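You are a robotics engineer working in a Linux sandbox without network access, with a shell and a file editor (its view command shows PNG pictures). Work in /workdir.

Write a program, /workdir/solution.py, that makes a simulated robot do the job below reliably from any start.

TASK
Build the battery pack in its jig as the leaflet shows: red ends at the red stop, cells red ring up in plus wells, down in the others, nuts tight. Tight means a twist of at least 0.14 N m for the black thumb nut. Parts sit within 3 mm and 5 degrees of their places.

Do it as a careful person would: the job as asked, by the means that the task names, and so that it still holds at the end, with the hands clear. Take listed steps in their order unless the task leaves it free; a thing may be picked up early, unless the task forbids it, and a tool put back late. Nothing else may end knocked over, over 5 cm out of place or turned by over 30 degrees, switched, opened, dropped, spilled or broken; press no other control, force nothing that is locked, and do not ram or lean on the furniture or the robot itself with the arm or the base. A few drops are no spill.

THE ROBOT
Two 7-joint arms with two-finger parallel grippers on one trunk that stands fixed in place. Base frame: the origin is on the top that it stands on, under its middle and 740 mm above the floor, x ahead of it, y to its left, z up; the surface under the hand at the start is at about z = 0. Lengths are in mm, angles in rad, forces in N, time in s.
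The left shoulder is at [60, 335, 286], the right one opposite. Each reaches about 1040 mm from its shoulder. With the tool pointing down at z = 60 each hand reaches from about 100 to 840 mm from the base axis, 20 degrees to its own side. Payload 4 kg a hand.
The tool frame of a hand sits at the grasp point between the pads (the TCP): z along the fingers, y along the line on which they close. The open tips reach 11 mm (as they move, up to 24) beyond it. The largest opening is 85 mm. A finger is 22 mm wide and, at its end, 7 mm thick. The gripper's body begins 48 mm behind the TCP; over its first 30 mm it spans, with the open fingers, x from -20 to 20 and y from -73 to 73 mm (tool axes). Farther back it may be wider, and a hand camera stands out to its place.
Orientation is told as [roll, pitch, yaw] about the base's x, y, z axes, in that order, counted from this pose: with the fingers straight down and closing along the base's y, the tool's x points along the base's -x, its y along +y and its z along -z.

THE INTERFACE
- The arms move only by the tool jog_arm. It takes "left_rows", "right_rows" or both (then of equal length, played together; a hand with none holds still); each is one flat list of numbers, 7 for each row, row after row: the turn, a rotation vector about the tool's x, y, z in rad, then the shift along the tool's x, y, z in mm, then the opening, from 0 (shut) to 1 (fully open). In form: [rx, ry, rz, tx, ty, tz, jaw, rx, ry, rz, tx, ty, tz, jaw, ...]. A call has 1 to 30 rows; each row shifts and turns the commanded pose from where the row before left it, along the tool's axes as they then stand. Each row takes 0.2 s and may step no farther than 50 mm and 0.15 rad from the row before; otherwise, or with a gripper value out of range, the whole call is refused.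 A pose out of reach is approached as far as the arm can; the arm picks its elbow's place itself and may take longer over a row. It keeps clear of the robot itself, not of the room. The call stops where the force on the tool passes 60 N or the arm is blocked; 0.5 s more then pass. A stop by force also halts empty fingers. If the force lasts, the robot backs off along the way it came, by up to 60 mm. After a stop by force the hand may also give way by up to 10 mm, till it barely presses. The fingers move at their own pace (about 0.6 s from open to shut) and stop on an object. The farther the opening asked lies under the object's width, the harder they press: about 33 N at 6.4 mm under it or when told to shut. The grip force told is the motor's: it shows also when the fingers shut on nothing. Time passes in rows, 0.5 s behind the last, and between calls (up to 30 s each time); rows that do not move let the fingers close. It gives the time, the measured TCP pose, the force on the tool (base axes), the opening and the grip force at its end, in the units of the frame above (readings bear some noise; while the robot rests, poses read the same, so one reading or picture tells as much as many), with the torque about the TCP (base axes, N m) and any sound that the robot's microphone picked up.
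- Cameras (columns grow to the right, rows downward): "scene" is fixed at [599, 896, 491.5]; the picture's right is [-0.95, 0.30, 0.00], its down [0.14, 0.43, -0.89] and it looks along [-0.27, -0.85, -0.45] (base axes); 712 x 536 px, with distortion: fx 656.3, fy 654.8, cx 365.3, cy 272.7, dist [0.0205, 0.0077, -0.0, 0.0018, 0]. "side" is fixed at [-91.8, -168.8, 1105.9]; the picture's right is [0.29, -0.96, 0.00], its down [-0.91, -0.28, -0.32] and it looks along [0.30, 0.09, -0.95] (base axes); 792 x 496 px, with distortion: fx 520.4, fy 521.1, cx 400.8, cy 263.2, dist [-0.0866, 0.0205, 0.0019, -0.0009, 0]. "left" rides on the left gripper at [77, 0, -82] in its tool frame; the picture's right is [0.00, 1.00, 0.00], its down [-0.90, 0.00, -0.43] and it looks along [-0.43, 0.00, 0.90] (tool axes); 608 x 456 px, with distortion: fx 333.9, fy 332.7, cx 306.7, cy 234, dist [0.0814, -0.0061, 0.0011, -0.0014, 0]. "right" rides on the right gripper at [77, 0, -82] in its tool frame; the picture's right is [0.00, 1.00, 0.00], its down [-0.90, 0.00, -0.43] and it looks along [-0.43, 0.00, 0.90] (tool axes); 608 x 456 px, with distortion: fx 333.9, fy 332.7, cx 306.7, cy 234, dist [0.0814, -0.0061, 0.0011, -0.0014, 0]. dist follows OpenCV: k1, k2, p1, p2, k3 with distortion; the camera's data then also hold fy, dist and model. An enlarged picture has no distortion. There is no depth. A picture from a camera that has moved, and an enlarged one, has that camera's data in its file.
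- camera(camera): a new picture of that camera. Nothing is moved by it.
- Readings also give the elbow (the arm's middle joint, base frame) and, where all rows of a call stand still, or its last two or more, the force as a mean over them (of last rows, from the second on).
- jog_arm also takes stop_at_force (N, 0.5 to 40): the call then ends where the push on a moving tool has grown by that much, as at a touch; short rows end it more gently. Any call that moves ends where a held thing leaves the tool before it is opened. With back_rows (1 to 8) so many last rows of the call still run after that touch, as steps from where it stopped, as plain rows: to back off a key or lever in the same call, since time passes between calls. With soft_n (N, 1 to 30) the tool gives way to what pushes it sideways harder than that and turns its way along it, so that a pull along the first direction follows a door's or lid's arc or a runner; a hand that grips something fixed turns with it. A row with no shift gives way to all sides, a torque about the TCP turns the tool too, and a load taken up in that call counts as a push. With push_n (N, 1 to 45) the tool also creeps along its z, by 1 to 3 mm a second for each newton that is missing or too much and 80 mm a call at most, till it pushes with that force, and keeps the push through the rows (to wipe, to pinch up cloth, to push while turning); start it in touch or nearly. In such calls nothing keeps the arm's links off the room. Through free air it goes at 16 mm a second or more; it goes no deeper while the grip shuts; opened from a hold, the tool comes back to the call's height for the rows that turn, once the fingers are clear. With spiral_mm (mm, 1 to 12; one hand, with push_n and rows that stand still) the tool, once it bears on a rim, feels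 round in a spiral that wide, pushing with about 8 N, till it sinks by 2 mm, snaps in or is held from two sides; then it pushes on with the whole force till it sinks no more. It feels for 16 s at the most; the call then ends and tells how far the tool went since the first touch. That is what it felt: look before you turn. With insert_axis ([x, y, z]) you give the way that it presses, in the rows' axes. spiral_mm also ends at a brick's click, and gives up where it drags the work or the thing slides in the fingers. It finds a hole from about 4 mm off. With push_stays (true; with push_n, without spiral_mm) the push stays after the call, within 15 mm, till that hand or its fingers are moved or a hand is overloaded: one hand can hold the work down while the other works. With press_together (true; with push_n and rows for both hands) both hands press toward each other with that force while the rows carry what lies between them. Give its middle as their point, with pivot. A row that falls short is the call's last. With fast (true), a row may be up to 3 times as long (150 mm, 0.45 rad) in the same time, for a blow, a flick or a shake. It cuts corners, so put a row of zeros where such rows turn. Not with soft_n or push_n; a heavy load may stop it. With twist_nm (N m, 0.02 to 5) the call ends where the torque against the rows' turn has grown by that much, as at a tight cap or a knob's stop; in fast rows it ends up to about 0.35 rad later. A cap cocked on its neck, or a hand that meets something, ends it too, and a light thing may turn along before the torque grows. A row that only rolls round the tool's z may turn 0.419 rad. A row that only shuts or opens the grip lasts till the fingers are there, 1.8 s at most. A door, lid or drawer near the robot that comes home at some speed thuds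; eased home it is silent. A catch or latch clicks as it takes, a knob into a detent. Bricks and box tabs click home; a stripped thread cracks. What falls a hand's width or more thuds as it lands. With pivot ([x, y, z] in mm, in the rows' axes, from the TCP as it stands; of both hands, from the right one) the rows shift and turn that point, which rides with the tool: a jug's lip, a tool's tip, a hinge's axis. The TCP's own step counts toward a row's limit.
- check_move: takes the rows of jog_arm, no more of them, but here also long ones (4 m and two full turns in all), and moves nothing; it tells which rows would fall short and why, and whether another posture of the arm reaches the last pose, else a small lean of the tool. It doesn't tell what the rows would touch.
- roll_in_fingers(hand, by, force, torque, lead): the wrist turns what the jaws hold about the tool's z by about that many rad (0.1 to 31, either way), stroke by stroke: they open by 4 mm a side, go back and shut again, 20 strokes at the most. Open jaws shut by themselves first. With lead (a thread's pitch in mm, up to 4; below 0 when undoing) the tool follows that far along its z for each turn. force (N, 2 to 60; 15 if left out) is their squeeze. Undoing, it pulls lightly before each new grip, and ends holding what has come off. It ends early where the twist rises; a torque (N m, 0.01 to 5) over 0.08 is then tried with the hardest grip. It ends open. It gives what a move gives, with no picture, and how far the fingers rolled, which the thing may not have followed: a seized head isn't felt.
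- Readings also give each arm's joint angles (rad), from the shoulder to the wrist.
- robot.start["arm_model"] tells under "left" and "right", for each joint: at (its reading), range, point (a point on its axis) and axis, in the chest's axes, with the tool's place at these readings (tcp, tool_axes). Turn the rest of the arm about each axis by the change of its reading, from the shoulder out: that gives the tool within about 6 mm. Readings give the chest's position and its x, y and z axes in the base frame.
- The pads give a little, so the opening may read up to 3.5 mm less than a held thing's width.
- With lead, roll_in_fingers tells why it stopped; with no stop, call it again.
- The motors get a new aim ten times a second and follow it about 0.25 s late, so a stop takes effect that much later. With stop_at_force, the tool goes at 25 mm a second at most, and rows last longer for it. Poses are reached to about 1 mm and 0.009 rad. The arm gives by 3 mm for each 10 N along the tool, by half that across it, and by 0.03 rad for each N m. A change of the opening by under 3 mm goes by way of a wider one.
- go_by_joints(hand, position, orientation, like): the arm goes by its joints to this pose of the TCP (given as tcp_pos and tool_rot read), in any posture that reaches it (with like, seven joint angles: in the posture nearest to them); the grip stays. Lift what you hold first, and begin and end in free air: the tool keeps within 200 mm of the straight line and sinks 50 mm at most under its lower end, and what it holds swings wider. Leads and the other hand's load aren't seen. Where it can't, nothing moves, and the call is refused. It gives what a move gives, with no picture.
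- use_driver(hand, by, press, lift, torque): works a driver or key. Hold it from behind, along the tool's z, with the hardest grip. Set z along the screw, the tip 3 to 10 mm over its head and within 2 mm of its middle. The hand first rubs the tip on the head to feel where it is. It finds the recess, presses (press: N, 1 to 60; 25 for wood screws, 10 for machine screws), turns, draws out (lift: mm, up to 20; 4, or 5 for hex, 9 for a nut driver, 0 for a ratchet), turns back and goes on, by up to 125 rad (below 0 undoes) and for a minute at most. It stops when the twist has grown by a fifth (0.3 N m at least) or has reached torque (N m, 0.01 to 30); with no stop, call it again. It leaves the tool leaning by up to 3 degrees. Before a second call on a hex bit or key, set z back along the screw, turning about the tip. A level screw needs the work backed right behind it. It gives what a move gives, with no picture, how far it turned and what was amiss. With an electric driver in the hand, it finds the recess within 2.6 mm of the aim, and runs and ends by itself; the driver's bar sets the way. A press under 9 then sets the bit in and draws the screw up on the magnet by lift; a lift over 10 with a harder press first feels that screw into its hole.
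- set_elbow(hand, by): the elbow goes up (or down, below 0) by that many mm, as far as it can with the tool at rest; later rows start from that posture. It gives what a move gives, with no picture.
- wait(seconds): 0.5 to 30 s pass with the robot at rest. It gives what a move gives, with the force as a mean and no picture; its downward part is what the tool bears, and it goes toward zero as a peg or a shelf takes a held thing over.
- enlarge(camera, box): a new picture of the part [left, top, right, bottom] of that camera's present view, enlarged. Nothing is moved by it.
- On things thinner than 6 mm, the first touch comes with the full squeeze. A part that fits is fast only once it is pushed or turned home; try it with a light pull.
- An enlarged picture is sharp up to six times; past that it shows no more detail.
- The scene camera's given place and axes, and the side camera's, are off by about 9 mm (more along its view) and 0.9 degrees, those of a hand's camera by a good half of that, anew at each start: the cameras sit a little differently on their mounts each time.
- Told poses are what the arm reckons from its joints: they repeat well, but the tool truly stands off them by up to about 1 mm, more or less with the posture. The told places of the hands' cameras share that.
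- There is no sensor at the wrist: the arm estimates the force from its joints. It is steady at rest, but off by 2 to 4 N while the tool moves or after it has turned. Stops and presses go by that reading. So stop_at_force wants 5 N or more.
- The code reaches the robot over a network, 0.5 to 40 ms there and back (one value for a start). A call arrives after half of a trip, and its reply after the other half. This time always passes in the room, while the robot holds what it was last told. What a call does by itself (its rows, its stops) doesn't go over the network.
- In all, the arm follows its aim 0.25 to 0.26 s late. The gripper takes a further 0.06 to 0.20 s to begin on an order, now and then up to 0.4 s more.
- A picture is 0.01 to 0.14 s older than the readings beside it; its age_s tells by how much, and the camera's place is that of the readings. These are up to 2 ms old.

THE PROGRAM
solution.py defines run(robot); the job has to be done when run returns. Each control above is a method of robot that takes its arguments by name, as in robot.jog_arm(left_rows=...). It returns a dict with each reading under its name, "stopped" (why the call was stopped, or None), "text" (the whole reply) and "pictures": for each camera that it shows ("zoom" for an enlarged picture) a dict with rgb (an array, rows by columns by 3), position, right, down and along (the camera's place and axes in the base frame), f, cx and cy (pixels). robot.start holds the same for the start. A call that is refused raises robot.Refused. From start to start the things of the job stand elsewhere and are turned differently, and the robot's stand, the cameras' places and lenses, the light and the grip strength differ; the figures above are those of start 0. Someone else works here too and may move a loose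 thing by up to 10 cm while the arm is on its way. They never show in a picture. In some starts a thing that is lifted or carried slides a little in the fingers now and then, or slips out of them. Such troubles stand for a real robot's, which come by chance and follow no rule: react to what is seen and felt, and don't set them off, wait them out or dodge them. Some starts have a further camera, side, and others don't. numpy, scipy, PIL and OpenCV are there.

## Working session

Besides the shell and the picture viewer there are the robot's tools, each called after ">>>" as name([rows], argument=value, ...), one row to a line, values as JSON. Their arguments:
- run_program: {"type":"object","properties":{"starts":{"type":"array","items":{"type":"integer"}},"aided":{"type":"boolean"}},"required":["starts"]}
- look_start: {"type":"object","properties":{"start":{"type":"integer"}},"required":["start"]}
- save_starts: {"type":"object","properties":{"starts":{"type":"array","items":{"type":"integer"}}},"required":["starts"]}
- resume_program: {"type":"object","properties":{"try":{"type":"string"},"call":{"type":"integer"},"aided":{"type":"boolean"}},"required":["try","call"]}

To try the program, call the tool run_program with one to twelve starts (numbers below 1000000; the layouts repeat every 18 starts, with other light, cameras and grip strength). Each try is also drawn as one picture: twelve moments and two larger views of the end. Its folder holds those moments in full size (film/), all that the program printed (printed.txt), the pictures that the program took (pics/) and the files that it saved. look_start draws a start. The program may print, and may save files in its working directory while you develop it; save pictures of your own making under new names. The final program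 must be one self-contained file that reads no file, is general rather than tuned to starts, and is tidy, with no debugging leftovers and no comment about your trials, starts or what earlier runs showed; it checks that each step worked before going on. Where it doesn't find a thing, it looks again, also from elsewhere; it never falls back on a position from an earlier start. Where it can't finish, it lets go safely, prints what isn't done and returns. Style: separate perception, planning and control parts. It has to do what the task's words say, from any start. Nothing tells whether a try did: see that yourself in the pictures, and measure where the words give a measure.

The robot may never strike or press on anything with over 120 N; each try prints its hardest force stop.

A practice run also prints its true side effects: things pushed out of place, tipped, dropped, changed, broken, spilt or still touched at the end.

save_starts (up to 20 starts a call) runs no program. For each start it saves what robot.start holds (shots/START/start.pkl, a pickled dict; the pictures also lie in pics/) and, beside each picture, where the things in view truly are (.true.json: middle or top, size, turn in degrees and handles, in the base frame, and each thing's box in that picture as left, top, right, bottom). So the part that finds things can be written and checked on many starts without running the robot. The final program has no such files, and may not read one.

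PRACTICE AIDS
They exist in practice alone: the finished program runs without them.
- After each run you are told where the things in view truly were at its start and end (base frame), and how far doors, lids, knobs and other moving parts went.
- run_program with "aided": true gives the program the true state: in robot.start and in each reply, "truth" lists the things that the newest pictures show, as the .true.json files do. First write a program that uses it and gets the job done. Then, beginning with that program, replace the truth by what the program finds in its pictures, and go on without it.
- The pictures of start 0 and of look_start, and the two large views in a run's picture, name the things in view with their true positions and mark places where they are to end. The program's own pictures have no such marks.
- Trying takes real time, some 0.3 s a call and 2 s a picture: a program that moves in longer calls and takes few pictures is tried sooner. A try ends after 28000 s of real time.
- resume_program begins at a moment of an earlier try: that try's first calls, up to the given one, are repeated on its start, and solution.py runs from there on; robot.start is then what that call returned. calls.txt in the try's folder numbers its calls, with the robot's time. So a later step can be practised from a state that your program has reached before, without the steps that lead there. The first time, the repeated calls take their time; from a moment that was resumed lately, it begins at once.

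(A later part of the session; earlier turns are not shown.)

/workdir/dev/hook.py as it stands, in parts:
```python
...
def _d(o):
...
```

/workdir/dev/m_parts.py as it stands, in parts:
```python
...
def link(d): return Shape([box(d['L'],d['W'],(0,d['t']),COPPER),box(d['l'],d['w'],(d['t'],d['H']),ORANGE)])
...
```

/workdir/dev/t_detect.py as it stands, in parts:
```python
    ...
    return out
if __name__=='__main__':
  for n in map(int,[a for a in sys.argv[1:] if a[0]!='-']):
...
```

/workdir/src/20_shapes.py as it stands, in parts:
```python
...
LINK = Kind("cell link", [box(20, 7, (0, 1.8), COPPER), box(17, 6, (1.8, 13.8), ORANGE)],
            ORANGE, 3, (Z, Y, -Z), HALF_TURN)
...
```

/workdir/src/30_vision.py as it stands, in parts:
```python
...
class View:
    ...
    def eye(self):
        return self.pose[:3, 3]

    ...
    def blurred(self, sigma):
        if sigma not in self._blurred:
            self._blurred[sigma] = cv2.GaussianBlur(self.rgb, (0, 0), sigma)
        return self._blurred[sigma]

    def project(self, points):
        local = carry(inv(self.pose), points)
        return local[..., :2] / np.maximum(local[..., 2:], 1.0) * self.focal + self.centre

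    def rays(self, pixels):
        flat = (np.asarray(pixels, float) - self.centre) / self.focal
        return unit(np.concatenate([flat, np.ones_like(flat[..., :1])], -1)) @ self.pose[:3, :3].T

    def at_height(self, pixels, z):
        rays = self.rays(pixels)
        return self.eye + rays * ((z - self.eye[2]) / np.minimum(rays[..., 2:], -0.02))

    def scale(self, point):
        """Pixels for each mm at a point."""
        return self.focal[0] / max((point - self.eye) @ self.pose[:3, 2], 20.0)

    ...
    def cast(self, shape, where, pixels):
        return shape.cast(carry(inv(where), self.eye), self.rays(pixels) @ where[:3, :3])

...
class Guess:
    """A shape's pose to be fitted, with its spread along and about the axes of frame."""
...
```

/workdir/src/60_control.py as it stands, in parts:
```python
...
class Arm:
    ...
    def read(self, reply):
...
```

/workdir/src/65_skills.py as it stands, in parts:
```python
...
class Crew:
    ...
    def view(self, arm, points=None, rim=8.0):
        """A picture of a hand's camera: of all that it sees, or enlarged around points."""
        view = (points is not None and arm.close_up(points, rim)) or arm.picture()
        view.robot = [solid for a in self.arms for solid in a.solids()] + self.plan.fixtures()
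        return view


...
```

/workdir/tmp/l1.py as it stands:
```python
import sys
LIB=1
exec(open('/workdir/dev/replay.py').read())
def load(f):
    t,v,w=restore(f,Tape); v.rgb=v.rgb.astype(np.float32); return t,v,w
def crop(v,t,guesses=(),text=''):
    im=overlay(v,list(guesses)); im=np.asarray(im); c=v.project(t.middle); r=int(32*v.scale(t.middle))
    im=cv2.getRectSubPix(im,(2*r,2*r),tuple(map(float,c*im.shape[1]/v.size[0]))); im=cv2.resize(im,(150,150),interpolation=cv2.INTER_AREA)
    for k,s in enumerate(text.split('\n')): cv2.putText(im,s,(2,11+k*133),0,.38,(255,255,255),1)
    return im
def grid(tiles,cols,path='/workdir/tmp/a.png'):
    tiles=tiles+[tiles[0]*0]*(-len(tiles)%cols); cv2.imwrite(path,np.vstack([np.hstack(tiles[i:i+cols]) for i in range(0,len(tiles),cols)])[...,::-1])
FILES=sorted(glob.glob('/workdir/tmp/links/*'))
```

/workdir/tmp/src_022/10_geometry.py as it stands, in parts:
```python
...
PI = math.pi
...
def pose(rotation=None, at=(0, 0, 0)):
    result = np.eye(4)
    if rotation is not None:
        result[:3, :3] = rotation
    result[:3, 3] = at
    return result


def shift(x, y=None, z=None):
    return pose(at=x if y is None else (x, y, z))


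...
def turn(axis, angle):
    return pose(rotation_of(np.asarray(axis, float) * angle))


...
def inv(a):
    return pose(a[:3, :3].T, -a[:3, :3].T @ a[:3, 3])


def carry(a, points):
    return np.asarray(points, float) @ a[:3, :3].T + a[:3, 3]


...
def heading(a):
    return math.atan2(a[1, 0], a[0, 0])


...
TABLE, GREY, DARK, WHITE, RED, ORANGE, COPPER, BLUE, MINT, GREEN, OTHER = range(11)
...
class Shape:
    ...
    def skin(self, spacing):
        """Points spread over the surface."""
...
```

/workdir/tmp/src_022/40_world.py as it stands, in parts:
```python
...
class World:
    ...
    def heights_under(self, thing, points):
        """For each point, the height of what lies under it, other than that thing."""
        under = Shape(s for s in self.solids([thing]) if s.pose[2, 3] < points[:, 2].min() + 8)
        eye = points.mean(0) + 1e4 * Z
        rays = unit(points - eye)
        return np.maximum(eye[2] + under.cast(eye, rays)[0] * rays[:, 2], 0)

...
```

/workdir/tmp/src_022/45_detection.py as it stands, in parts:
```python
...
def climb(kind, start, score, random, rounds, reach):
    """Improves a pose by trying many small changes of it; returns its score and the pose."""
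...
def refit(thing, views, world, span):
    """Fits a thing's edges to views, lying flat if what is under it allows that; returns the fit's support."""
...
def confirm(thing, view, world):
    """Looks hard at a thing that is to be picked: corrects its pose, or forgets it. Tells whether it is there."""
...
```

```bash
cd /workdir && cat > tmp/l2.py <<'P'
exec(open('/workdir/tmp/l1.py').read())
def link_match(where, view, parts=False):
    outline = view.project(carry(where, LINK.skin)).clip(0, view.size - 1)
    stride = 0.45 * view.scale(where[:3, 3])
    pixels = np.mgrid[tuple(slice(low, high, stride) for low, high in zip(outline.min(0), outline.max(0)))]
    pixels = pixels.reshape(2, -1).T
    ranges, solid = view.cast(LINK.shape, where, pixels)
    shown = ranges < view.blockers.cast(view.eye, view.rays(pixels))[0]
    columns, rows = np.round(pixels[shown]).astype(int).T
    red, green, blue = view.blurred(0.7)[rows, columns].T
    warm = np.clip(10 * (red - blue) / (red + blue + 10) - 1.2, -1, 1)
    yellowish = np.clip(12 * ((green - blue) / np.maximum(red - blue, 1) - 0.36), -1, 1)
    own = np.where(LINK.shape.colours[solid[shown]] == ORANGE, yellowish, -yellowish)
    k=0.45**2/LINK.face
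    if parts: return warm.sum()*k,(own*(warm>0)).sum()*k, (green - blue) / np.maximum(red - blue, 1), solid[shown], warm, red
    return (warm + 0.5 * own * (warm > 0)).sum() * k
def rolls(where): return [where @ shift(LINK.middle) @ turn(X, k*PI/2) @ shift(-LINK.middle) for k in range(4)]
if __name__=='__main__':
  tiles=[]; t0=time.time()
  for i,f in enumerate(FILES):
    t,v,w=load(f); ok=confirm(t,v,w); 
    if t not in w.things: w.things.append(t)
    base=t.pose; res=[]
    for p in rolls(base):
        t.pose=p; s=refit(t,[v],w,4.0); res.append((link_match(t.pose,v),s,t.pose,link_match(t.pose,v,True)))
    b=max(res,key=lambda r:r[0]); t.pose=b[2]; k=[r is b for r in res].index(True)
    hue,sol,warm,red=b[3][2:]
    print(i,f[-15:-4],'k',k,' | '.join(f'{r[3][0]:.2f} {r[3][1]:+.2f} s{r[1]:.2f}' for r in res),_d(t),'hue Cu/Or',*[np.round(np.percentile(hue[(sol==j)&(warm>0)],[25,75]),2) if ((sol==j)&(warm>0)).any() else '' for j in (0,1)],flush=True)
    tiles.append(crop(v,t,[Guess(LINK.shape,t.pose,None)],f'{i} k{k}\n{_d(t).split("^")[1]}')[...,::-1])
  grid(tiles,10); print(time.time()-t0)
P
OMP_NUM_THREADS=1 python3 tmp/l2.py | cut -c1-220
```

```text
0 016_19_0504 k 0 0.93 +0.58 s0.90 | 0.86 +0.44 s0.84 | 0.93 -0.26 s0.92 | 0.82 +0.37 s0.71 cell link@[533.6 233.6   6.2]^0 hue Cu/Or [0.21 0.29] [0.4  0.42]
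1 016_19_0553 k 0 0.98 +0.73 s0.91 | 0.70 +0.54 s0.67 | 0.85 -0.56 s0.82 | 0.83 +0.40 s0.73 cell link@[244.  269.7  11.5]^20 hue Cu/Or [0.2  0.22] [0.42 0.43]
2 016_19_0630 k 0 1.00 +0.74 s0.90 | 0.85 +0.33 s0.65 | 0.89 -0.41 s0.79 | 0.86 +0.59 s0.79 cell link@[190.1 107.2   6. ]^0 hue Cu/Or [0.2  0.23] [0.41 0.43]
3 016_24_0497 k 0 0.92 +0.70 s0.91 | 0.85 +0.47 s0.84 | 0.91 -0.40 s0.92 | 0.84 +0.47 s0.77 cell link@[ 198.8 -236.4    6.3]^0 hue Cu/Or [0.2  0.24] [0.42 0.43]
4 016_24_0538 k 0 0.93 +0.70 s0.90 | 0.84 +0.46 s0.75 | 0.91 -0.37 s0.95 | 0.82 +0.53 s0.61 cell link@[496.2 -58.6   6.2]^0 hue Cu/Or [0.2  0.23] [0.41 0.43]
5 016_24_0579 k 0 0.95 +0.74 s0.92 | 0.78 +0.65 s0.71 | 0.95 -0.47 s0.97 | 0.80 +0.49 s0.77 cell link@[350.6 128.2  11.7]^18 hue Cu/Or [0.2  0.23] [0.42 0.43]
6 017_27_0523 k 0 0.96 +0.63 s0.81 | 0.85 +0.43 s0.73 | 0.93 -0.30 s0.96 | 0.86 +0.41 s0.65 cell link@[422.2 322.5   6.3]^0 hue Cu/Or [0.2  0.25] [0.41 0.42]
7 017_27_0564 k 0 1.09 +0.80 s0.87 | 0.94 +0.43 s0.83 | 0.91 -0.55 s0.60 | 0.88 +0.30 s0.62 cell link@[401.2 403.5  12.5]^6 hue Cu/Or [0.2  0.23] [0.41 0.43]
8 017_27_0611 k 0 1.20 +0.20 s0.93 | 1.17 -0.11 s0.76 | 1.15 -0.29 s0.60 | 1.28 -0.19 s0.59 cell link@[225.  390.8   6.9]^88 hue Cu/Or [0.29 0.36] [0.36 0.38]
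9 017_27_0642 k 0 1.22 +0.75 s0.78 | 1.04 +0.01 s0.66 | 0.79 +0.00 s0.58 | 1.18 +0.27 s0.60 cell link@[482.3 118.    7.1]^98 hue Cu/Or [0.22 0.23] [0.41 0.42]
10 017_27_0678 k 0 0.93 +0.64 s0.82 | 0.79 +0.48 s0.51 | 0.92 -0.30 s0.91 | 0.85 +0.37 s0.60 cell link@[478.2 118.2   6.2]^0 hue Cu/Or [0.21 0.27] [0.41 0.42]
11 017_34_0606 k 0 0.93 +0.52 s0.84 | 0.86 +0.36 s0.82 | 0.92 -0.22 s0.96 | 0.85 +0.33 s0.75 cell link@[486.1 229.5   6.3]^0 hue Cu/Or [0.2  0.23] [0.4  0.41]
12 017_34_0647 k 0 0.94 +0.58 s0.87 | 0.84 +0.39 s0.82 | 0.91 -0.27 s0.97 | 0.81 +0.41 s0.59 cell link@[260.2  34.7   6.3]^0 hue Cu/Or [0.2  0.23] [0.4  0.41]
13 017_34_0688 k 0 0.96 +0.56 s0.83 | 0.84 +0.39 s0.68 | 0.92 -0.25 s0.88 | 0.74 +0.41 s0.61 cell link@[433.5 446.7  11.7]^0 hue Cu/Or [0.2  0.25] [0.4  0.41]
14 018_21_0574 k 0 0.94 +0.76 s0.94 | 0.78 +0.57 s0.69 | 0.93 -0.41 s0.93 | 0.76 +0.56 s0.54 cell link@[113.9 126.5   6.4]^0 hue Cu/Or [0.21 0.28] [0.42 0.43]
15 018_21_0618 k 0 0.92 +0.76 s0.93 | 0.84 +0.59 s0.83 | 0.92 -0.47 s0.95 | 0.86 +0.54 s0.64 cell link@[596.1 457.6   6.3]^0 hue Cu/Or [0.21 0.27] [0.42 0.43]
16 018_21_0669 k 0 0.54 +0.24 s0.94 | 0.47 +0.21 s0.67 | 0.57 -0.20 s0.77 | 0.44 +0.22 s0.63 cell link@[127.8 403.5   6.1]^0 hue Cu/Or [0.22 0.26] [0.39 0.4 ]
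17 018_21_0702 k 0 0.95 +0.66 s0.93 | 0.84 +0.43 s0.63 | 0.92 -0.33 s0.95 | 0.86 +0.48 s0.79 cell link@[240.3  61.3   6.2]^0 hue Cu/Or [0.2  0.24] [0.41 0.42]
18 018_22_0445 k 0 0.95 +0.66 s0.83 | 0.80 +0.48 s0.70 | 0.94 -0.30 s0.95 | 0.84 +0.43 s0.66 cell link@[486.  262.6   6.3]^0 hue Cu/Or [0.21 0.26] [0.41 0.42]
19 018_22_0492 k 0 1.06 +0.83 s0.88 | 0.96 +0.47 s0.77 | 0.92 -0.57 s0.77 | 0.84 +0.30 s0.72 cell link@[599.1 482.    7.1]^6 hue Cu/Or [0.21 0.23] [0.42 0.43]
20 018_22_0502 k 0 0.97 +0.64 s0.87 | 0.81 +0.47 s0.58 | 0.94 -0.46 s0.85 | 0.89 +0.42 s0.78 cell link@[168.6 361.1   6.2]^0 hue Cu/Or [0.2  0.25] [0.41 0.42]
21 018_22_0550 k 0 1.10 +0.93 s0.90 | 0.97 +0.44 s0.64 | 0.93 -0.65 s0.82 | 1.01 +0.47 s0.81 cell link@[599.3 481.1   7.2]^8 hue Cu/Or [0.21 0.23] [0.42 0.44]
22 018_22_0582 k 0 0.95 +0.69 s0.87 | 0.83 +0.48 s0.62 | 0.93 -0.35 s0.97 | 0.86 +0.46 s0.79 cell link@[478.3 139.7   6.3]^0 hue Cu/Or [0.21 0.25] [0.41 0.43]
23 021_23_0494 k 0 0.95 +0.68 s0.88 | 0.86 +0.36 s0.70 | 0.93 -0.34 s0.90 | 0.85 +0.50 s0.82 cell link@[550.4 144.8   6.3]^0 hue Cu/Or [0.2  0.25] [0.42 0.42]
24 021_23_0536 k 0 0.96 +0.67 s0.83 | 0.84 +0.39 s0.51 | 0.95 -0.29 s0.99 | 0.85 +0.47 s0.85 cell link@[ 288.6 -170.1    9.9]^10 hue Cu/Or [0.21 0.25] [0.41 0.42]
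25 021_23_0578 k 0 1.00 +0.67 s0.86 | 0.93 +0.48 s0.80 | 0.97 -0.44 s0.80 | 0.91 +0.30 s0.60 cell link@[ 69.2 248.8   6.4]^0 hue Cu/Or [0.2  0.23] [0.4  0.41]
26 021_25_0063 k 0 0.94 +0.74 s0.93 | 0.85 +0.51 s0.60 | 0.92 -0.39 s0.95 | 0.73 +0.43 s0.70 cell link@[372.5  13.4  14.1]^0 hue Cu/Or [0.2  0.24] [0.42 0.43]
27 021_25_0580 k 0 0.94 +0.69 s0.91 | 0.74 +0.52 s0.67 | 0.94 -0.35 s0.96 | 0.82 +0.49 s0.58 cell link@[480.8 -40.9   6.2]^0 hue Cu/Or [0.21 0.26] [0.41 0.42]
28 021_25_0622 k 0 0.96 +0.66 s0.94 | 0.86 +0.46 s0.70 | 0.89 -0.28 s0.93 | 0.85 +0.42 s0.80 cell link@[244.2 262.4  11.8]^0 hue Cu/Or [0.2  0.24] [0.41 0.42]
29 021_25_0662 k 0 0.94 +0.65 s0.94 | 0.86 +0.46 s0.77 | 0.93 -0.33 s0.95 | 0.85 +0.43 s0.77 cell link@[ 64.8 141.1   6.3]^0 hue Cu/Or [0.2  0.24] [0.41 0.42]
30 022_26_0454 k 0 0.94 +0.65 s0.87 | 0.86 +0.41 s0.65 | 0.92 -0.30 s0.95 | 0.86 +0.43 s0.64 cell link@[417.2  86.9   6.3]^0 hue Cu/Or [0.21 0.25] [0.41 0.42]
31 022_26_0499 k 0 0.93 +0.79 s0.94 | 0.86 +0.60 s0.86 | 0.93 -0.51 s0.95 | 0.81 +0.60 s0.56 cell link@[208.2  56.    6.3]^0 hue Cu/Or [0.21 0.25] [0.43 0.44]
32 022_26_0542 k 0 0.91 +0.73 s0.79 | 0.78 +0.58 s0.86 | 0.86 -0.56 s0.91 | 0.79 +0.49 s0.63 cell link@[225.1 192.8  12.3]^22 hue Cu/Or [0.21 0.24] [0.43 0.43]
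33 022_28_0071 k 0 0.93 +0.56 s0.93 | 0.85 +0.35 s0.81 | 0.92 -0.25 s0.94 | 0.85 +0.38 s0.69 cell link@[361.5 112.3  14.3]^0 hue Cu/Or [0.19 0.22] [0.4  0.41]
34 022_28_0482 k 0 0.94 +0.59 s0.92 | 0.86 +0.39 s0.84 | 0.93 -0.29 s0.95 | 0.82 +0.42 s0.56 cell link@[462.7 242.4   6.2]^0 hue Cu/Or [0.2  0.25] [0.4  0.41]
35 022_28_0523 k 0 0.95 +0.62 s0.87 | 0.86 +0.42 s0.70 | 0.92 -0.30 s0.96 | 0.86 +0.40 s0.62 cell link@[482.3 154.5   6.2]^0 hue Cu/Or [0.2  0.24] [0.41 0.42]
36 022_28_0570 k 0 0.94 +0.63 s0.82 | 0.85 +0.40 s0.66 | 0.92 -0.35 s0.95 | 0.75 +0.52 s0.72 cell link@[479.   60.3   6.1]^0 hue Cu/Or [0.2  0.25] [0.41 0.42]
37 022_29_0484 k 0 0.94 +0.69 s0.85 | 0.83 +0.51 s0.66 | 0.93 -0.49 s0.78 | 0.75 +0.38 s0.67 cell link@[ 153.2 -281.     6.1]^0 hue Cu/Or [0.2  0.25] [0.41 0.42]
38 022_29_0527 k 0 0.90 +0.71 s0.80 | 0.76 +0.56 s0.48 | 0.93 -0.41 s0.92 | 0.79 +0.45 s0.58 cell link@[ 227.8 -202.4    6.1]^0 hue Cu/Or [0.21 0.27] [0.42 0.43]
39 022_29_0571 k 0 1.03 +0.80 s0.84 | 0.87 +0.42 s0.55 | 0.99 -0.69 s0.79 | 0.82 +0.57 s0.54 cell link@[  69.6 -221.2    6.1]^0 hue Cu/Or [0.2  0.25] [0.42 0.43]
40 022_30_0064 k 0 0.98 +0.64 s0.86 | 0.84 +0.38 s0.49 | 0.88 -0.43 s0.91 | 0.88 +0.33 s0.63 cell link@[363.   -2.2  14.4]^0 hue Cu/Or [0.19 0.22] [0.42 0.42]
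41 022_30_0084 k 0 0.95 +0.77 s0.80 | 0.82 +0.59 s0.84 | 0.92 -0.46 s0.93 | 0.85 +0.54 s0.57 cell link@[378.8 -62.9  14.3]^0 hue Cu/Or [0.21 0.24] [0.43 0.44]
42 022_30_0487 k 0 0.94 +0.68 s0.93 | 0.80 +0.51 s0.54 | 0.92 -0.37 s0.95 | 0.83 +0.46 s0.56 cell link@[443.7 -85.9   6.2]^0 hue Cu/Or [0.21 0.26] [0.42 0.42]
43 022_30_0534 k 0 0.94 +0.70 s0.89 | 0.83 +0.50 s0.69 | 0.93 -0.38 s0.91 | 0.78 +0.51 s0.57 cell link@[469.2  27.9   6.2]^0 hue Cu/Or [0.21 0.25] [0.42 0.42]
44 022_30_0575 k 0 0.96 +0.69 s0.89 | 0.86 +0.47 s0.65 | 0.92 -0.48 s0.89 | 0.83 +0.50 s0.61 cell link@[138.  -21.9   6.2]^0 hue Cu/Or [0.2  0.24] [0.41 0.42]
45 024_31_0067 k 0 0.93 +0.73 s0.91 | 0.85 +0.48 s0.70 | 0.92 -0.40 s0.93 | 0.81 +0.57 s0.58 cell link@[305.2 144.8  14.3]^0 hue Cu/Or [0.21 0.25] [0.42 0.43]
46 024_31_0486 k 0 0.93 +0.68 s0.92 | 0.84 +0.47 s0.62 | 0.93 -0.38 s0.94 | 0.87 +0.50 s0.82 cell link@[420.2  19.3   6.3]^0 hue Cu/Or [0.21 0.24] [0.41 0.43]
47 024_31_0533 k 0 0.94 +0.80 s0.91 | 0.87 +0.59 s0.82 | 0.94 -0.47 s0.93 | 0.78 +0.60 s0.52 cell link@[520.3 499.    6.2]^0 hue Cu/Or [0.21 0.29] [0.43 0.43]
48 024_31_0578 k 0 0.95 +0.78 s0.89 | 0.74 +0.47 s0.65 | 0.91 -0.41 s0.85 | 0.84 +0.54 s0.59 cell link@[278.7 487.3  12.1]^0 hue Cu/Or [0.21 0.24] [0.42 0.43]
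49 024_32_0473 k 0 0.93 +0.70 s0.90 | 0.85 +0.46 s0.68 | 0.93 -0.38 s0.95 | 0.86 +0.50 s0.85 cell link@[476.  248.4   6.2]^0 hue Cu/Or [0.22 0.25] [0.42 0.42]
50 024_32_0494 k 0 0.94 +0.72 s0.93 | 0.81 +0.53 s0.51 | 0.92 -0.42 s0.95 | 0.85 +0.49 s0.73 cell link@[489.5 341.4   6.3]^0 hue Cu/Or [0.22 0.25] [0.42 0.43]
51 024_32_0536 k 0 0.94 +0.68 s0.89 | 0.81 +0.38 s0.49 | 0.94 -0.37 s0.97 | 0.78 +0.56 s0.72 cell link@[434.4 199.5   6.2]^0 hue Cu/Or [0.21 0.23] [0.41 0.42]
52 024_32_0577 k 0 0.94 +0.82 s0.95 | 0.85 +0.62 s0.69 | 0.91 -0.46 s0.91 | 0.84 +0.51 s0.82 cell link@[277.1 384.4  12.1]^0 hue Cu/Or [0.21 0.26] [0.43 0.44]
53 024_33_0080 k 1 0.87 +0.03 s0.74 | 0.95 +0.37 s0.65 | 0.83 -0.04 s0.75 | 0.90 -0.05 s0.61 cell link@[419.5 186.1   6.9]^90 hue Cu/Or [0.19 0.2 ] [0.39 0.41]
54 024_33_0101 k 0 1.18 +0.32 s0.88 | 1.17 -0.33 s0.70 | 1.15 -0.13 s0.46 | 1.29 +0.01 s0.60 cell link@[419.1 186.1   7.6]^85 hue Cu/Or [0.29 0.39] [0.35 0.42]
55 024_33_0109 k 0 0.97 +0.57 s0.71 | 0.96 -0.03 s0.85 | 0.72 +0.02 s0.74 | 0.96 +0.17 s0.65 cell link@[418.6 186.1   7. ]^96 hue Cu/Or [0.2  0.22] [0.41 0.42]
56 024_33_0120 k 2 0.72 -0.01 s0.75 | 0.54 -0.15 s0.70 | 0.94 +0.37 s0.61 | 0.76 +0.07 s0.69 cell link@[418.5 186.    7.1]^90 hue Cu/Or [0.19 0.25] [0.39 0.41]
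57 024_33_0584 k 0 0.94 +0.69 s0.90 | 0.84 +0.47 s0.64 | 0.93 -0.34 s0.93 | 0.86 +0.44 s0.76 cell link@[234.7 278.2  12.2]^0 hue Cu/Or [0.2  0.22] [0.41 0.42]
58 024_33_0628 k 0 0.94 +0.73 s0.90 | 0.77 +0.56 s0.68 | 0.92 -0.40 s0.95 | 0.79 +0.53 s0.69 cell link@[213.9 173.2   6.2]^0 hue Cu/Or [0.2  0.26] [0.42 0.43]
59 024_33_0671 k 0 1.41 +0.71 s0.84 | 1.23 +0.36 s0.67 | 0.99 -0.23 s0.61 | 1.25 +0.15 s0.65 cell link@[480.5 122.    6.9]^90 hue Cu/Or [0.19 0.22] [0.39 0.42]
60 024_33_0700 k 0 0.93 +0.41 s0.86 | 0.73 +0.20 s0.72 | 0.91 -0.11 s0.91 | 0.81 +0.27 s0.61 cell link@[479.9  81.8   6.2]^0 hue Cu/Or [0.18 0.21] [0.39 0.4 ]
61 024_35_0471 k 0 0.98 +0.48 s0.90 | 0.89 +0.39 s0.82 | 0.89 -0.22 s0.79 | 0.88 +0.25 s0.69 cell link@[ 228.5 -186.1    5.9]^10 hue Cu/Or [0.18 0.27] [0.39 0.41]
62 024_35_0486 k 0 0.98 +0.68 s0.83 | 0.88 +0.46 s0.73 | 0.94 -0.45 s0.83 | 0.88 +0.43 s0.76 cell link@[ 210.4 -244.2    6.3]^0 hue Cu/Or [0.19 0.24] [0.41 0.42]
63 024_35_0527 k 0 0.94 +0.64 s0.83 | 0.86 +0.42 s0.66 | 0.92 -0.33 s0.98 | 0.83 +0.38 s0.55 cell link@[ 254.1 -247.7    6.2]^0 hue Cu/Or [0.2  0.24] [0.41 0.42]
64 024_35_0591 k 2 0.48 +0.33 s0.70 | 0.54 -0.39 s0.72 | 0.57 +0.20 s0.64 | 0.47 +0.24 s0.48 cell link@[ 294.2 -187.7   -6. ]^77 hue Cu/Or [0.41 0.43] [0.35 0.43]
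65 024_35_0596 k 3 0.72 -0.17 s0.88 | 0.84 +0.08 s0.64 | 0.86 +0.27 s0.72 | 0.96 +0.62 s0.79 cell link@[ 297.8 -183.   -12.3]^99 hue Cu/Or [0.21 0.23] [0.4  0.42]
66 024_35_0625 k 3 0.80 -0.11 s0.81 | 0.85 -0.00 s0.72 | 0.87 +0.03 s0.81 | 0.89 +0.39 s0.75 cell link@[157.7 -15.    6.9]^90 hue Cu/Or [0.21 0.22] [0.39 0.41]
67 024_35_0639 k 1 0.85 +0.20 s0.80 | 0.75 +0.50 s0.69 | 0.82 -0.15 s0.89 | 0.84 +0.04 s0.69 cell link@[151.6 -17.9   7. ]^90 hue Cu/Or [0.21 0.23] [0.4  0.41]
68 024_35_0651 k 1 0.74 -0.01 s0.82 | 0.94 +0.39 s0.73 | 0.77 +0.06 s0.55 | 0.83 -0.06 s0.44 cell link@[151.3 -12.   -3.9]^97 hue Cu/Or [0.2  0.21] [0.38 0.39]
69 024_35_0655 k 3 0.85 -0.12 s0.88 | 0.84 -0.07 s0.52 | 0.89 +0.06 s0.38 | 0.95 +0.16 s0.67 cell link@[152.6 -16.3   5.8]^0 hue Cu/Or [0.21 0.41] [0.38 0.4 ]
70 024_35_0663 k 3 1.05 +0.15 s0.78 | 1.01 +0.19 s0.73 | 1.06 +0.20 s0.50 | 1.11 +0.12 s0.52 cell link@[152.9 -16.3   7.7]^5 hue Cu/Or [0.42 0.48] [0.38 0.41]
71 024_35_0694 k 3 0.62 +0.40 s0.77 | 0.36 -0.36 s0.71 | 0.70 +0.03 s0.68 | 0.91 +0.11 s0.90 cell link@[156.5   7.4 -13.2]^18 hue Cu/Or [0.22 0.4 ] [0.38 0.4 ]
72 024_35_0725 k 0 1.19 +0.70 s0.95 | 1.10 +0.38 s0.71 | 0.90 -0.29 s0.72 | 1.11 +0.22 s0.65 cell link@[160.2 -20.5   7.2]^90 hue Cu/Or [0.2  0.24] [0.4  0.43]
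73 024_35_0757 k 0 0.96 +0.37 s0.89 | 0.76 +0.25 s0.71 | 0.93 -0.04 s0.90 | 0.80 +0.18 s0.62 cell link@[378.8 178.8   6.2]^0 hue Cu/Or [0.19 0.23] [0.38 0.39]
91.59043550491333
```

View /workdir/tmp/a.png

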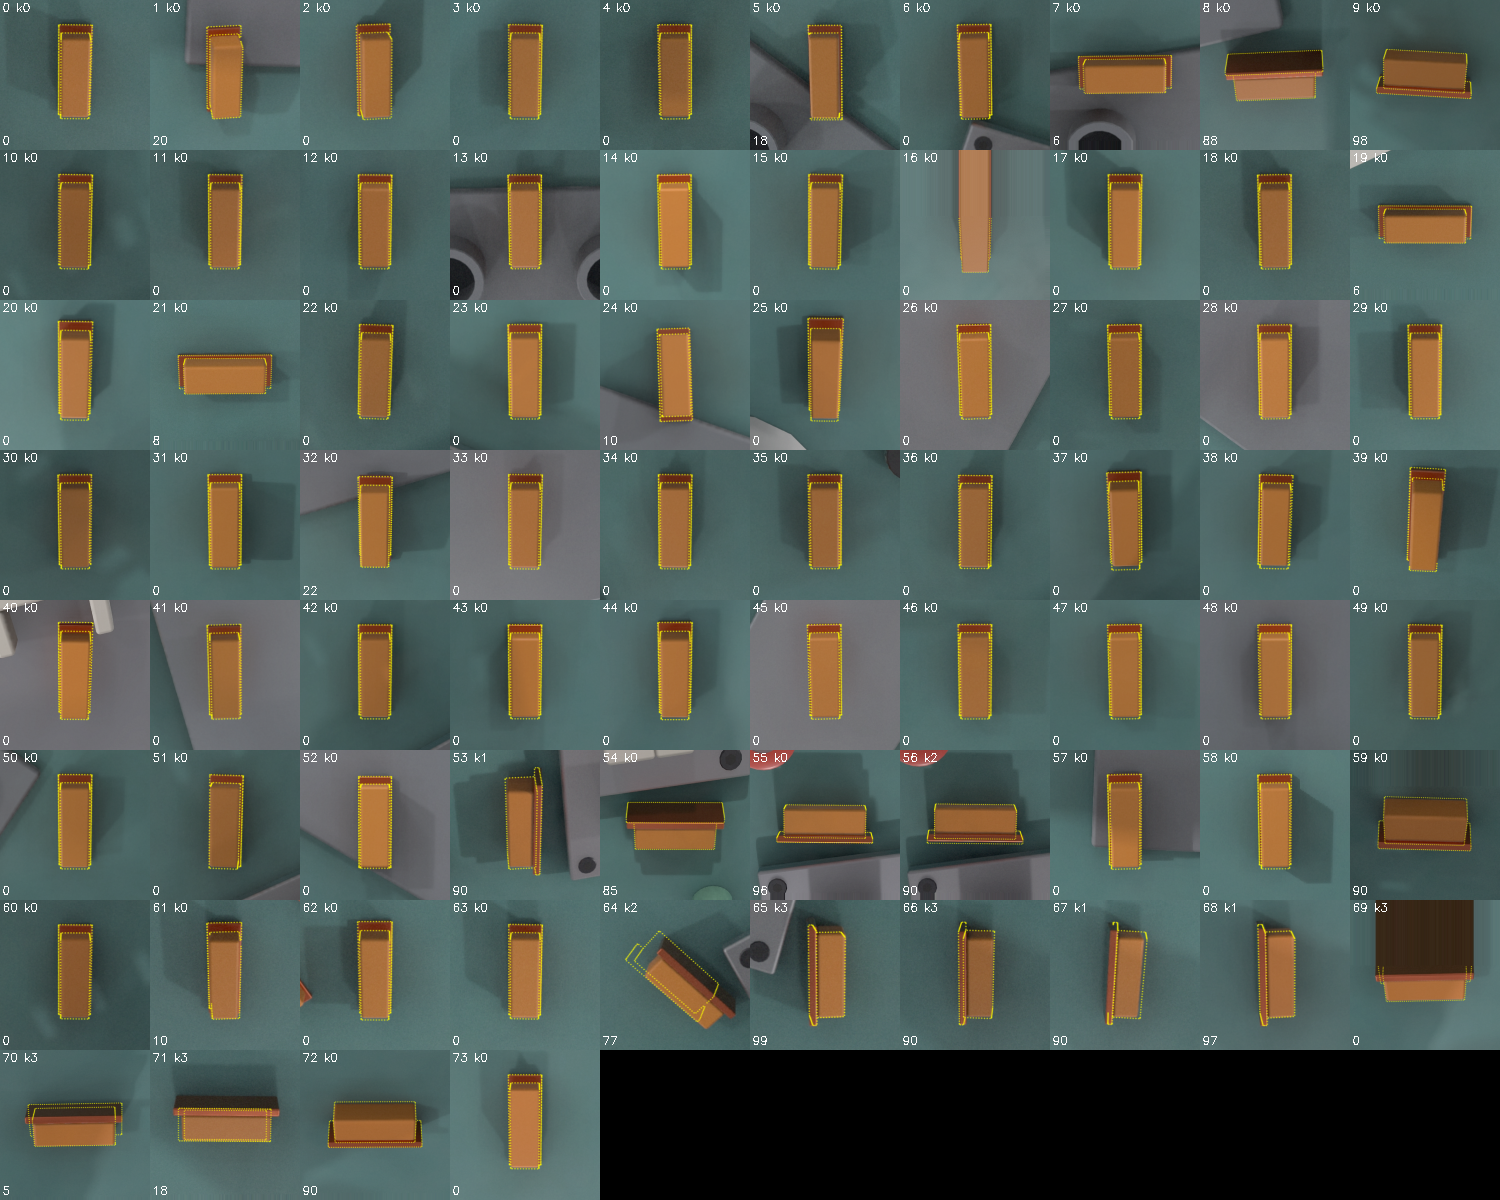

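```bash
cd /workdir && cat > tmp/l3.py <<'P'
exec(open('/workdir/tmp/l1.py').read())
def link_scores(view, near):
    """A function that tells how well links at given poses lie on a close view's pixels, plate and handle apart."""
    zoom = 4 / view.scale(near)
    corner = view.project(near) * zoom - 140
    window = np.c_[np.eye(2) * zoom, -corner]
    red, green, blue = np.moveaxis(cv2.warpAffine(view.blurred(0.7), window, (280, 280)), 2, 0)
    warm = np.clip(10 * (red - blue) / (red + blue + 10) - 1.2, -1, 1) * (green > 0)
    coppery = np.clip(20 * (0.32 - (green - blue) / np.maximum(red - blue, 1)), -1, 1)
    coppery *= warm.clip(0) * np.clip((red - 45) / 40, 0, 1)
    gains = (warm + 1.5 * coppery, warm + 0.5 * coppery * -1)
    corners = np.array([solid.corners() for solid in LINK.solids])

    def score(where):
        labels = np.zeros(warm.shape, np.uint8)
        outlines = np.round((view.project(carry(where, corners)) * zoom - corner) * 16).astype(np.int32)
        for solid in (0, 1) if carry(inv(where), view.eye)[2] > 1.8 else (1, 0):
            cv2.fillConvexPoly(labels, cv2.convexHull(outlines[solid]), solid + 1, shift=4)
        return sum(gain[labels == solid + 1].sum() for solid, gain in enumerate(gains)) / 16 / LINK.face

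    return lambda poses: np.array([score(where) for where in poses])

def settle_link(link, view, world, out=None):
    scores, random = link_scores(view, link.middle), np.random.default_rng(0)
    level = np.median(world.heights_under(link, link.skin + 6*Z))
    middle = view.at_height(view.project(link.middle), level + 6.5)
    def score(poses):
        lean = 1 - np.abs(poses[:, 2, 1:3]).max(1)
        afloat = np.abs((poses[:, 2, :3] @ LINK.skin.T).min(1) + poses[:, 2, 3] - level)
        return scores(poses) - 1.5 * lean - 0.03 * afloat
    flat = shift(middle) @ turn(Z, heading(link.pose))
    found = [climb(LINK, flat @ turn(X, k * PI / 2) @ shift(-LINK.middle), score, random, 9, 4.0) for k in range(4)]
    if out is not None: out+=[f[0] for f in found]+[scores(link.pose[None])[0]]
    return max(found,key=lambda f:f[0])[1]
if __name__=='__main__':
  tiles=[]; t0=time.time()
  for i,f in enumerate(FILES):
    t,v,w=load(f); ok=confirm(t,v,w); 
    if t not in w.things: w.things.append(t)
    d0=_d(t); o=[]; t1=time.time(); t.pose=settle_link(t,v,w,o); q=np.sort(o[:4])
    print(i,f[-15:-4],np.round(o,2),'margin %.2f'%(q[3]-q[2]),d0[9:],_d(t)[9:],'%.1fs'%(time.time()-t1),flush=True)
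    tiles.append(crop(v,t,[Guess(LINK.shape,t.pose,None)],f'{i}\n{_d(t).split("^")[1]}')[...,::-1])
  grid(tiles,10); print(time.time()-t0)
P
OMP_NUM_THREADS=1 python3 tmp/l3.py | cut -c1-220
```

```text
0 016_19_0504 [1.43 1.23 0.01 1.16 1.42] margin 0.20 @[533.6 233.6   6.2]^0 @[533.7 233.2   6.5]^1 0.3s
1 016_19_0553 [ 1.52  1.22 -0.04  1.15  1.55] margin 0.31 @[244.2 269.6  10.7]^19 @[245.  268.4   6.6]^1 0.3s
2 016_19_0630 [1.56 1.14 0.01 1.35 1.55] margin 0.20 @[190.1 107.2   6. ]^0 @[190.2 107.4   6.5]^1 0.3s
3 016_24_0497 [1.46 1.2  0.   1.17 1.46] margin 0.26 @[ 198.8 -236.4    6.3]^0 @[ 198.7 -236.6    6.6]^1 0.3s
4 016_24_0538 [1.44 1.16 0.02 1.21 1.43] margin 0.22 @[496.2 -58.6   6.2]^0 @[496.1 -58.7   6.3]^0 0.3s
5 016_24_0579 [ 1.44  1.25 -0.06  1.12  1.44] margin 0.19 @[350.3 127.5  10.5]^16 @[349.1 125.9   6.6]^4 0.3s
6 017_27_0523 [1.47 1.23 0.04 1.22 1.45] margin 0.24 @[422.2 322.5   6.3]^0 @[422.2 322.6   6.3]^1 0.3s
7 017_27_0564 [1.64 1.37 0.12 1.22 1.62] margin 0.26 @[401.2 403.5  12.5]^6 @[401.2 403.6  12.3]^3 0.3s
8 017_27_0611 [1.44 1.77 0.7  1.09 1.55] margin 0.34 @[225.  390.8   6.9]^88 @[224.9 391.    7.3]^97 0.3s
9 017_27_0642 [1.28 1.69 1.   1.04 1.72] margin 0.41 @[482.3 118.    7.1]^98 @[482.1 118.3   6.9]^93 0.3s
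10 017_27_0678 [1.45 1.21 0.01 1.18 1.44] margin 0.24 @[478.2 118.2   6.2]^0 @[478.4 118.1   6.6]^1 0.4s
11 017_34_0606 [1.46 1.23 0.09 1.22 1.45] margin 0.22 @[486.1 229.5   6.3]^0 @[486.2 229.6   6.3]^0 0.3s
12 017_34_0647 [ 1.5   1.21 -0.04  1.21  1.49] margin 0.28 @[260.2  34.7   6.3]^0 @[260.   34.7   6.5]^1 0.3s
13 017_34_0688 [1.47 1.21 0.03 1.22 1.47] margin 0.25 @[433.5 446.7  11.7]^0 @[433.6 446.7  11.6]^0 0.3s
14 018_21_0574 [ 1.51  1.19 -0.06  1.21  1.5 ] margin 0.30 @[113.9 126.5   6.4]^0 @[113.8 126.6   6.4]^1 0.3s
15 018_21_0618 [ 1.48  1.2  -0.05  1.22  1.43] margin 0.26 @[596.1 457.6   6.3]^0 @[596.  457.7   6.2]^0 0.3s
16 018_21_0669 [ 0.79  0.73 -0.14  0.69  0.79] margin 0.06 @[127.8 403.5   6.1]^0 @[128.4 403.3   6.6]^1 0.3s
17 018_21_0702 [1.49 1.21 0.05 1.22 1.47] margin 0.27 @[240.3  61.4   6.2]^0 @[240.3  61.1   6.6]^1 0.3s
18 018_22_0445 [1.47 1.22 0.04 1.19 1.46] margin 0.24 @[486.  262.6   6.3]^0 @[486.  262.4   6.6]^1 0.3s
19 018_22_0492 [1.61 1.43 0.16 1.16 1.6 ] margin 0.18 @[599.1 482.    7.1]^6 @[599.  482.1   6.9]^5 0.3s
20 018_22_0502 [1.56 1.22 0.03 1.26 1.54] margin 0.30 @[168.6 361.1   6.2]^0 @[168.8 361.1   6.1]^0 0.4s
21 018_22_0550 [ 1.76  1.27 -0.04  1.33  1.78] margin 0.43 @[599.3 481.1   7.2]^8 @[599.2 480.7   6.6]^4 0.3s
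22 018_22_0582 [ 1.44  1.18 -0.01  1.18  1.43] margin 0.26 @[478.3 139.7   6.3]^0 @[478.4 139.7   6.5]^1 0.4s
23 021_23_0494 [1.53 1.21 0.02 1.24 1.51] margin 0.29 @[550.4 144.8   6.3]^0 @[550.3 144.8   6.4]^1 0.3s
24 021_23_0536 [1.46 1.15 0.14 1.25 1.55] margin 0.20 @[ 288.6 -170.1    9.9]^10 @[ 288.2 -169.6    7.1]^4 0.4s
25 021_23_0578 [1.57 1.27 0.05 1.25 1.56] margin 0.30 @[ 69.2 248.8   6.4]^0 @[ 69.3 248.6   6.3]^0 0.3s
26 021_25_0063 [1.54 1.24 0.05 1.24 1.54] margin 0.30 @[372.5  13.4  14.1]^0 @[372.5  13.4  14. ]^0 0.3s
27 021_25_0580 [ 1.5   1.2  -0.01  1.21  1.48] margin 0.29 @[480.8 -40.9   6.2]^0 @[480.8 -40.8   6.4]^1 0.3s
28 021_25_0622 [1.54 1.24 0.1  1.27 1.53] margin 0.27 @[244.2 262.4  11.8]^0 @[244.3 262.5  11.9]^0 0.3s
29 021_25_0662 [1.48 1.23 0.05 1.21 1.46] margin 0.25 @[ 64.8 141.1   6.3]^0 @[ 64.7 141.1   6.6]^1 0.3s
30 022_26_0454 [1.42 1.18 0.05 1.22 1.41] margin 0.20 @[417.2  86.9   6.3]^0 @[417.   86.7   6.7]^1 0.3s
31 022_26_0499 [ 1.5   1.21 -0.03  1.21  1.48] margin 0.29 @[208.2  56.    6.3]^0 @[208.1  56.    6.4]^1 0.3s
32 022_26_0542 [ 1.46  1.25 -0.    1.13  1.47] margin 0.21 @[224.6 192.3   9.5]^19 @[224.  192.    6.9]^2 0.3s
33 022_28_0071 [1.48 1.25 0.06 1.2  1.44] margin 0.23 @[361.5 112.3  14.3]^0 @[362.1 112.3  15. ]^2 0.3s
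34 022_28_0482 [ 1.43  1.21 -0.03  1.17  1.43] margin 0.22 @[462.7 242.4   6.2]^0 @[463.  242.3   6.7]^1 0.3s
35 022_28_0523 [1.46 1.25 0.06 1.18 1.46] margin 0.20 @[482.4 154.5   6.2]^0 @[482.3 154.4   6.7]^1 0.3s
36 022_28_0570 [ 1.45  1.17 -0.03  1.23  1.44] margin 0.21 @[479.   60.3   6.1]^0 @[479.3  60.3   6.6]^1 0.2s
37 022_29_0484 [1.41 1.17 0.01 1.21 1.39] margin 0.20 @[ 153.2 -281.     6.1]^0 @[ 153.9 -280.7    7.1]^3 0.3s
38 022_29_0527 [ 1.39  1.23 -0.04  1.09  1.38] margin 0.16 @[ 227.8 -202.4    6.1]^0 @[ 228.  -202.1    6.6]^1 0.3s
39 022_29_0571 [1.59 1.19 0.   1.36 1.57] margin 0.23 @[  69.6 -221.2    6.1]^0 @[  69.7 -221.3    6.6]^1 0.2s
40 022_30_0064 [1.53 1.26 0.13 1.23 1.51] margin 0.27 @[363.   -2.2  14.4]^0 @[363.   -2.1  14.8]^2 0.2s
41 022_30_0084 [1.5  1.25 0.08 1.19 1.45] margin 0.25 @[378.8 -62.9  14.3]^0 @[378.7 -62.7  14.4]^1 0.2s
42 022_30_0487 [1.46 1.22 0.01 1.18 1.46] margin 0.25 @[443.7 -85.9   6.2]^0 @[443.8 -86.    6.9]^2 0.3s
43 022_30_0534 [ 1.51  1.21 -0.03  1.21  1.5 ] margin 0.30 @[469.2  27.9   6.2]^0 @[469.1  27.9   6.3]^0 0.3s
44 022_30_0575 [1.53 1.23 0.07 1.23 1.51] margin 0.29 @[138.  -21.9   6.2]^0 @[138.3 -21.8   6.4]^1 0.2s
45 024_31_0067 [1.54 1.2  0.02 1.24 1.53] margin 0.29 @[305.2 144.8  14.3]^0 @[305.1 145.   14.3]^1 0.3s
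46 024_31_0486 [1.52 1.21 0.02 1.23 1.51] margin 0.29 @[420.2  19.3   6.3]^0 @[420.2  19.4   6.3]^1 0.3s
47 024_31_0533 [ 1.49  1.21 -0.04  1.18  1.49] margin 0.28 @[520.3 499.    6.2]^0 @[520.3 499.2   6.3]^0 0.3s
48 024_31_0578 [ 1.53  1.24 -0.02  1.21  1.52] margin 0.29 @[278.7 487.3  12.1]^0 @[278.6 487.3  12.2]^0 0.3s
49 024_32_0473 [ 1.43  1.2  -0.02  1.2   1.42] margin 0.23 @[476.  248.4   6.2]^0 @[476.3 248.6   7. ]^2 0.3s
50 024_32_0494 [1.46 1.22 0.   1.19 1.46] margin 0.24 @[489.5 341.4   6.3]^0 @[489.8 341.7   6.9]^2 0.3s
51 024_32_0536 [ 1.46  1.09 -0.06  1.28  1.45] margin 0.18 @[434.4 199.5   6.2]^0 @[434.6 199.5   6.3]^0 0.3s
52 024_32_0577 [1.54 1.25 0.01 1.22 1.52] margin 0.28 @[277.1 384.4  12. ]^0 @[277.  384.5  12.2]^1 0.3s
53 024_33_0080 [1.09 1.32 0.36 0.89 0.98] margin 0.22 @[419.7 182.5  13.2]^21 @[419.5 185.9   7.1]^91 0.4s
54 024_33_0101 [1.43 1.77 0.7  1.09 1.44] margin 0.35 @[419.1 186.1   7.6]^85 @[420.2 185.9   6.9]^97 0.4s
55 024_33_0109 [1.06 1.47 0.47 0.93 1.48] margin 0.40 @[418.7 186.1   7.1]^96 @[418.7 186.3   6.8]^94 0.4s
56 024_33_0120 [0.91 0.83 0.35 1.18 0.79] margin 0.27 @[426.  187.1  27.8]^79 @[418.9 186.    7.1]^93 0.3s
57 024_33_0584 [1.52 1.2  0.08 1.26 1.51] margin 0.26 @[234.7 278.2  12.2]^0 @[234.6 278.5  12.2]^1 0.2s
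58 024_33_0628 [ 1.52  1.22 -0.04  1.2   1.51] margin 0.29 @[213.9 173.2   6.2]^0 @[213.9 173.4   6.4]^1 0.3s
59 024_33_0671 [1.44 1.87 1.22 0.98 1.85] margin 0.42 @[480.5 122.    6.9]^90 @[480.6 121.3   6.1]^94 0.2s
60 024_33_0700 [1.45 1.22 0.04 1.18 1.45] margin 0.23 @[479.9  81.8   6.2]^0 @[480.   81.7   6.3]^0 0.3s
61 024_35_0471 [1.44 1.23 0.08 1.17 1.36] margin 0.21 @[ 229.1 -187.3    9.1]^13 @[ 228.8 -186.     6.6]^1 0.2s
62 024_35_0486 [1.53 1.24 0.11 1.28 1.53] margin 0.26 @[ 210.4 -244.2    6.3]^0 @[ 210.3 -244.6    6.7]^1 0.3s
63 024_35_0527 [1.49 1.21 0.05 1.23 1.48] margin 0.25 @[ 254.1 -247.7    6.2]^0 @[ 254.1 -247.8    6.3]^0 0.2s
64 024_35_0591 [1.13 1.54 0.29 0.96 0.91] margin 0.41 @[ 295.2 -186.3   -4.1]^105 @[ 299.4 -190.7    7.3]^96 0.3s
65 024_35_0596 [1.16 1.4  0.23 0.88 0.23] margin 0.25 @[ 298.6 -190.1    7.5]^180 @[ 299.5 -190.7    8.1]^96 0.2s
66 024_35_0625 [1.13 1.33 0.25 0.89 0.25] margin 0.20 @[156.8 -15.1   7.6]^180 @[157.5 -15.    6.9]^92 0.3s
67 024_35_0639 [1.18 1.45 0.22 0.92 1.1 ] margin 0.27 @[150.4 -14.8   6.2]^0 @[151.6 -16.5   6.6]^94 0.2s
68 024_35_0651 [1.11 0.87 0.21 1.41 0.14] margin 0.30 @[153.8 -19.2   7.5]^180 @[152.5 -15.5   7.7]^97 0.3s
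69 024_35_0655 [1.08 1.43 0.76 0.83 1.1 ] margin 0.35 @[153.9 -15.7   7.2]^86 @[153.9 -15.7   7.2]^100 0.3s
70 024_35_0663 [1.28 1.64 0.51 0.97 1.41] margin 0.35 @[153.4 -15.8   7.1]^90 @[152.6 -15.9   7.5]^97 0.3s
71 024_35_0694 [1.19 1.55 0.42 0.92 1.21] margin 0.35 @[159.9   0.9   9.8]^77 @[160.5  -1.    6.8]^96 0.2s
72 024_35_0725 [1.25 1.7  1.14 0.69 1.69] margin 0.45 @[160.2 -20.5   7.2]^90 @[159.9 -21.1   6.7]^92 0.2s
73 024_35_0757 [1.51 1.24 0.06 1.17 1.5 ] margin 0.27 @[378.8 178.8   6.2]^0 @[378.8 178.9   6.8]^2 0.5s
95.21686673164368
```

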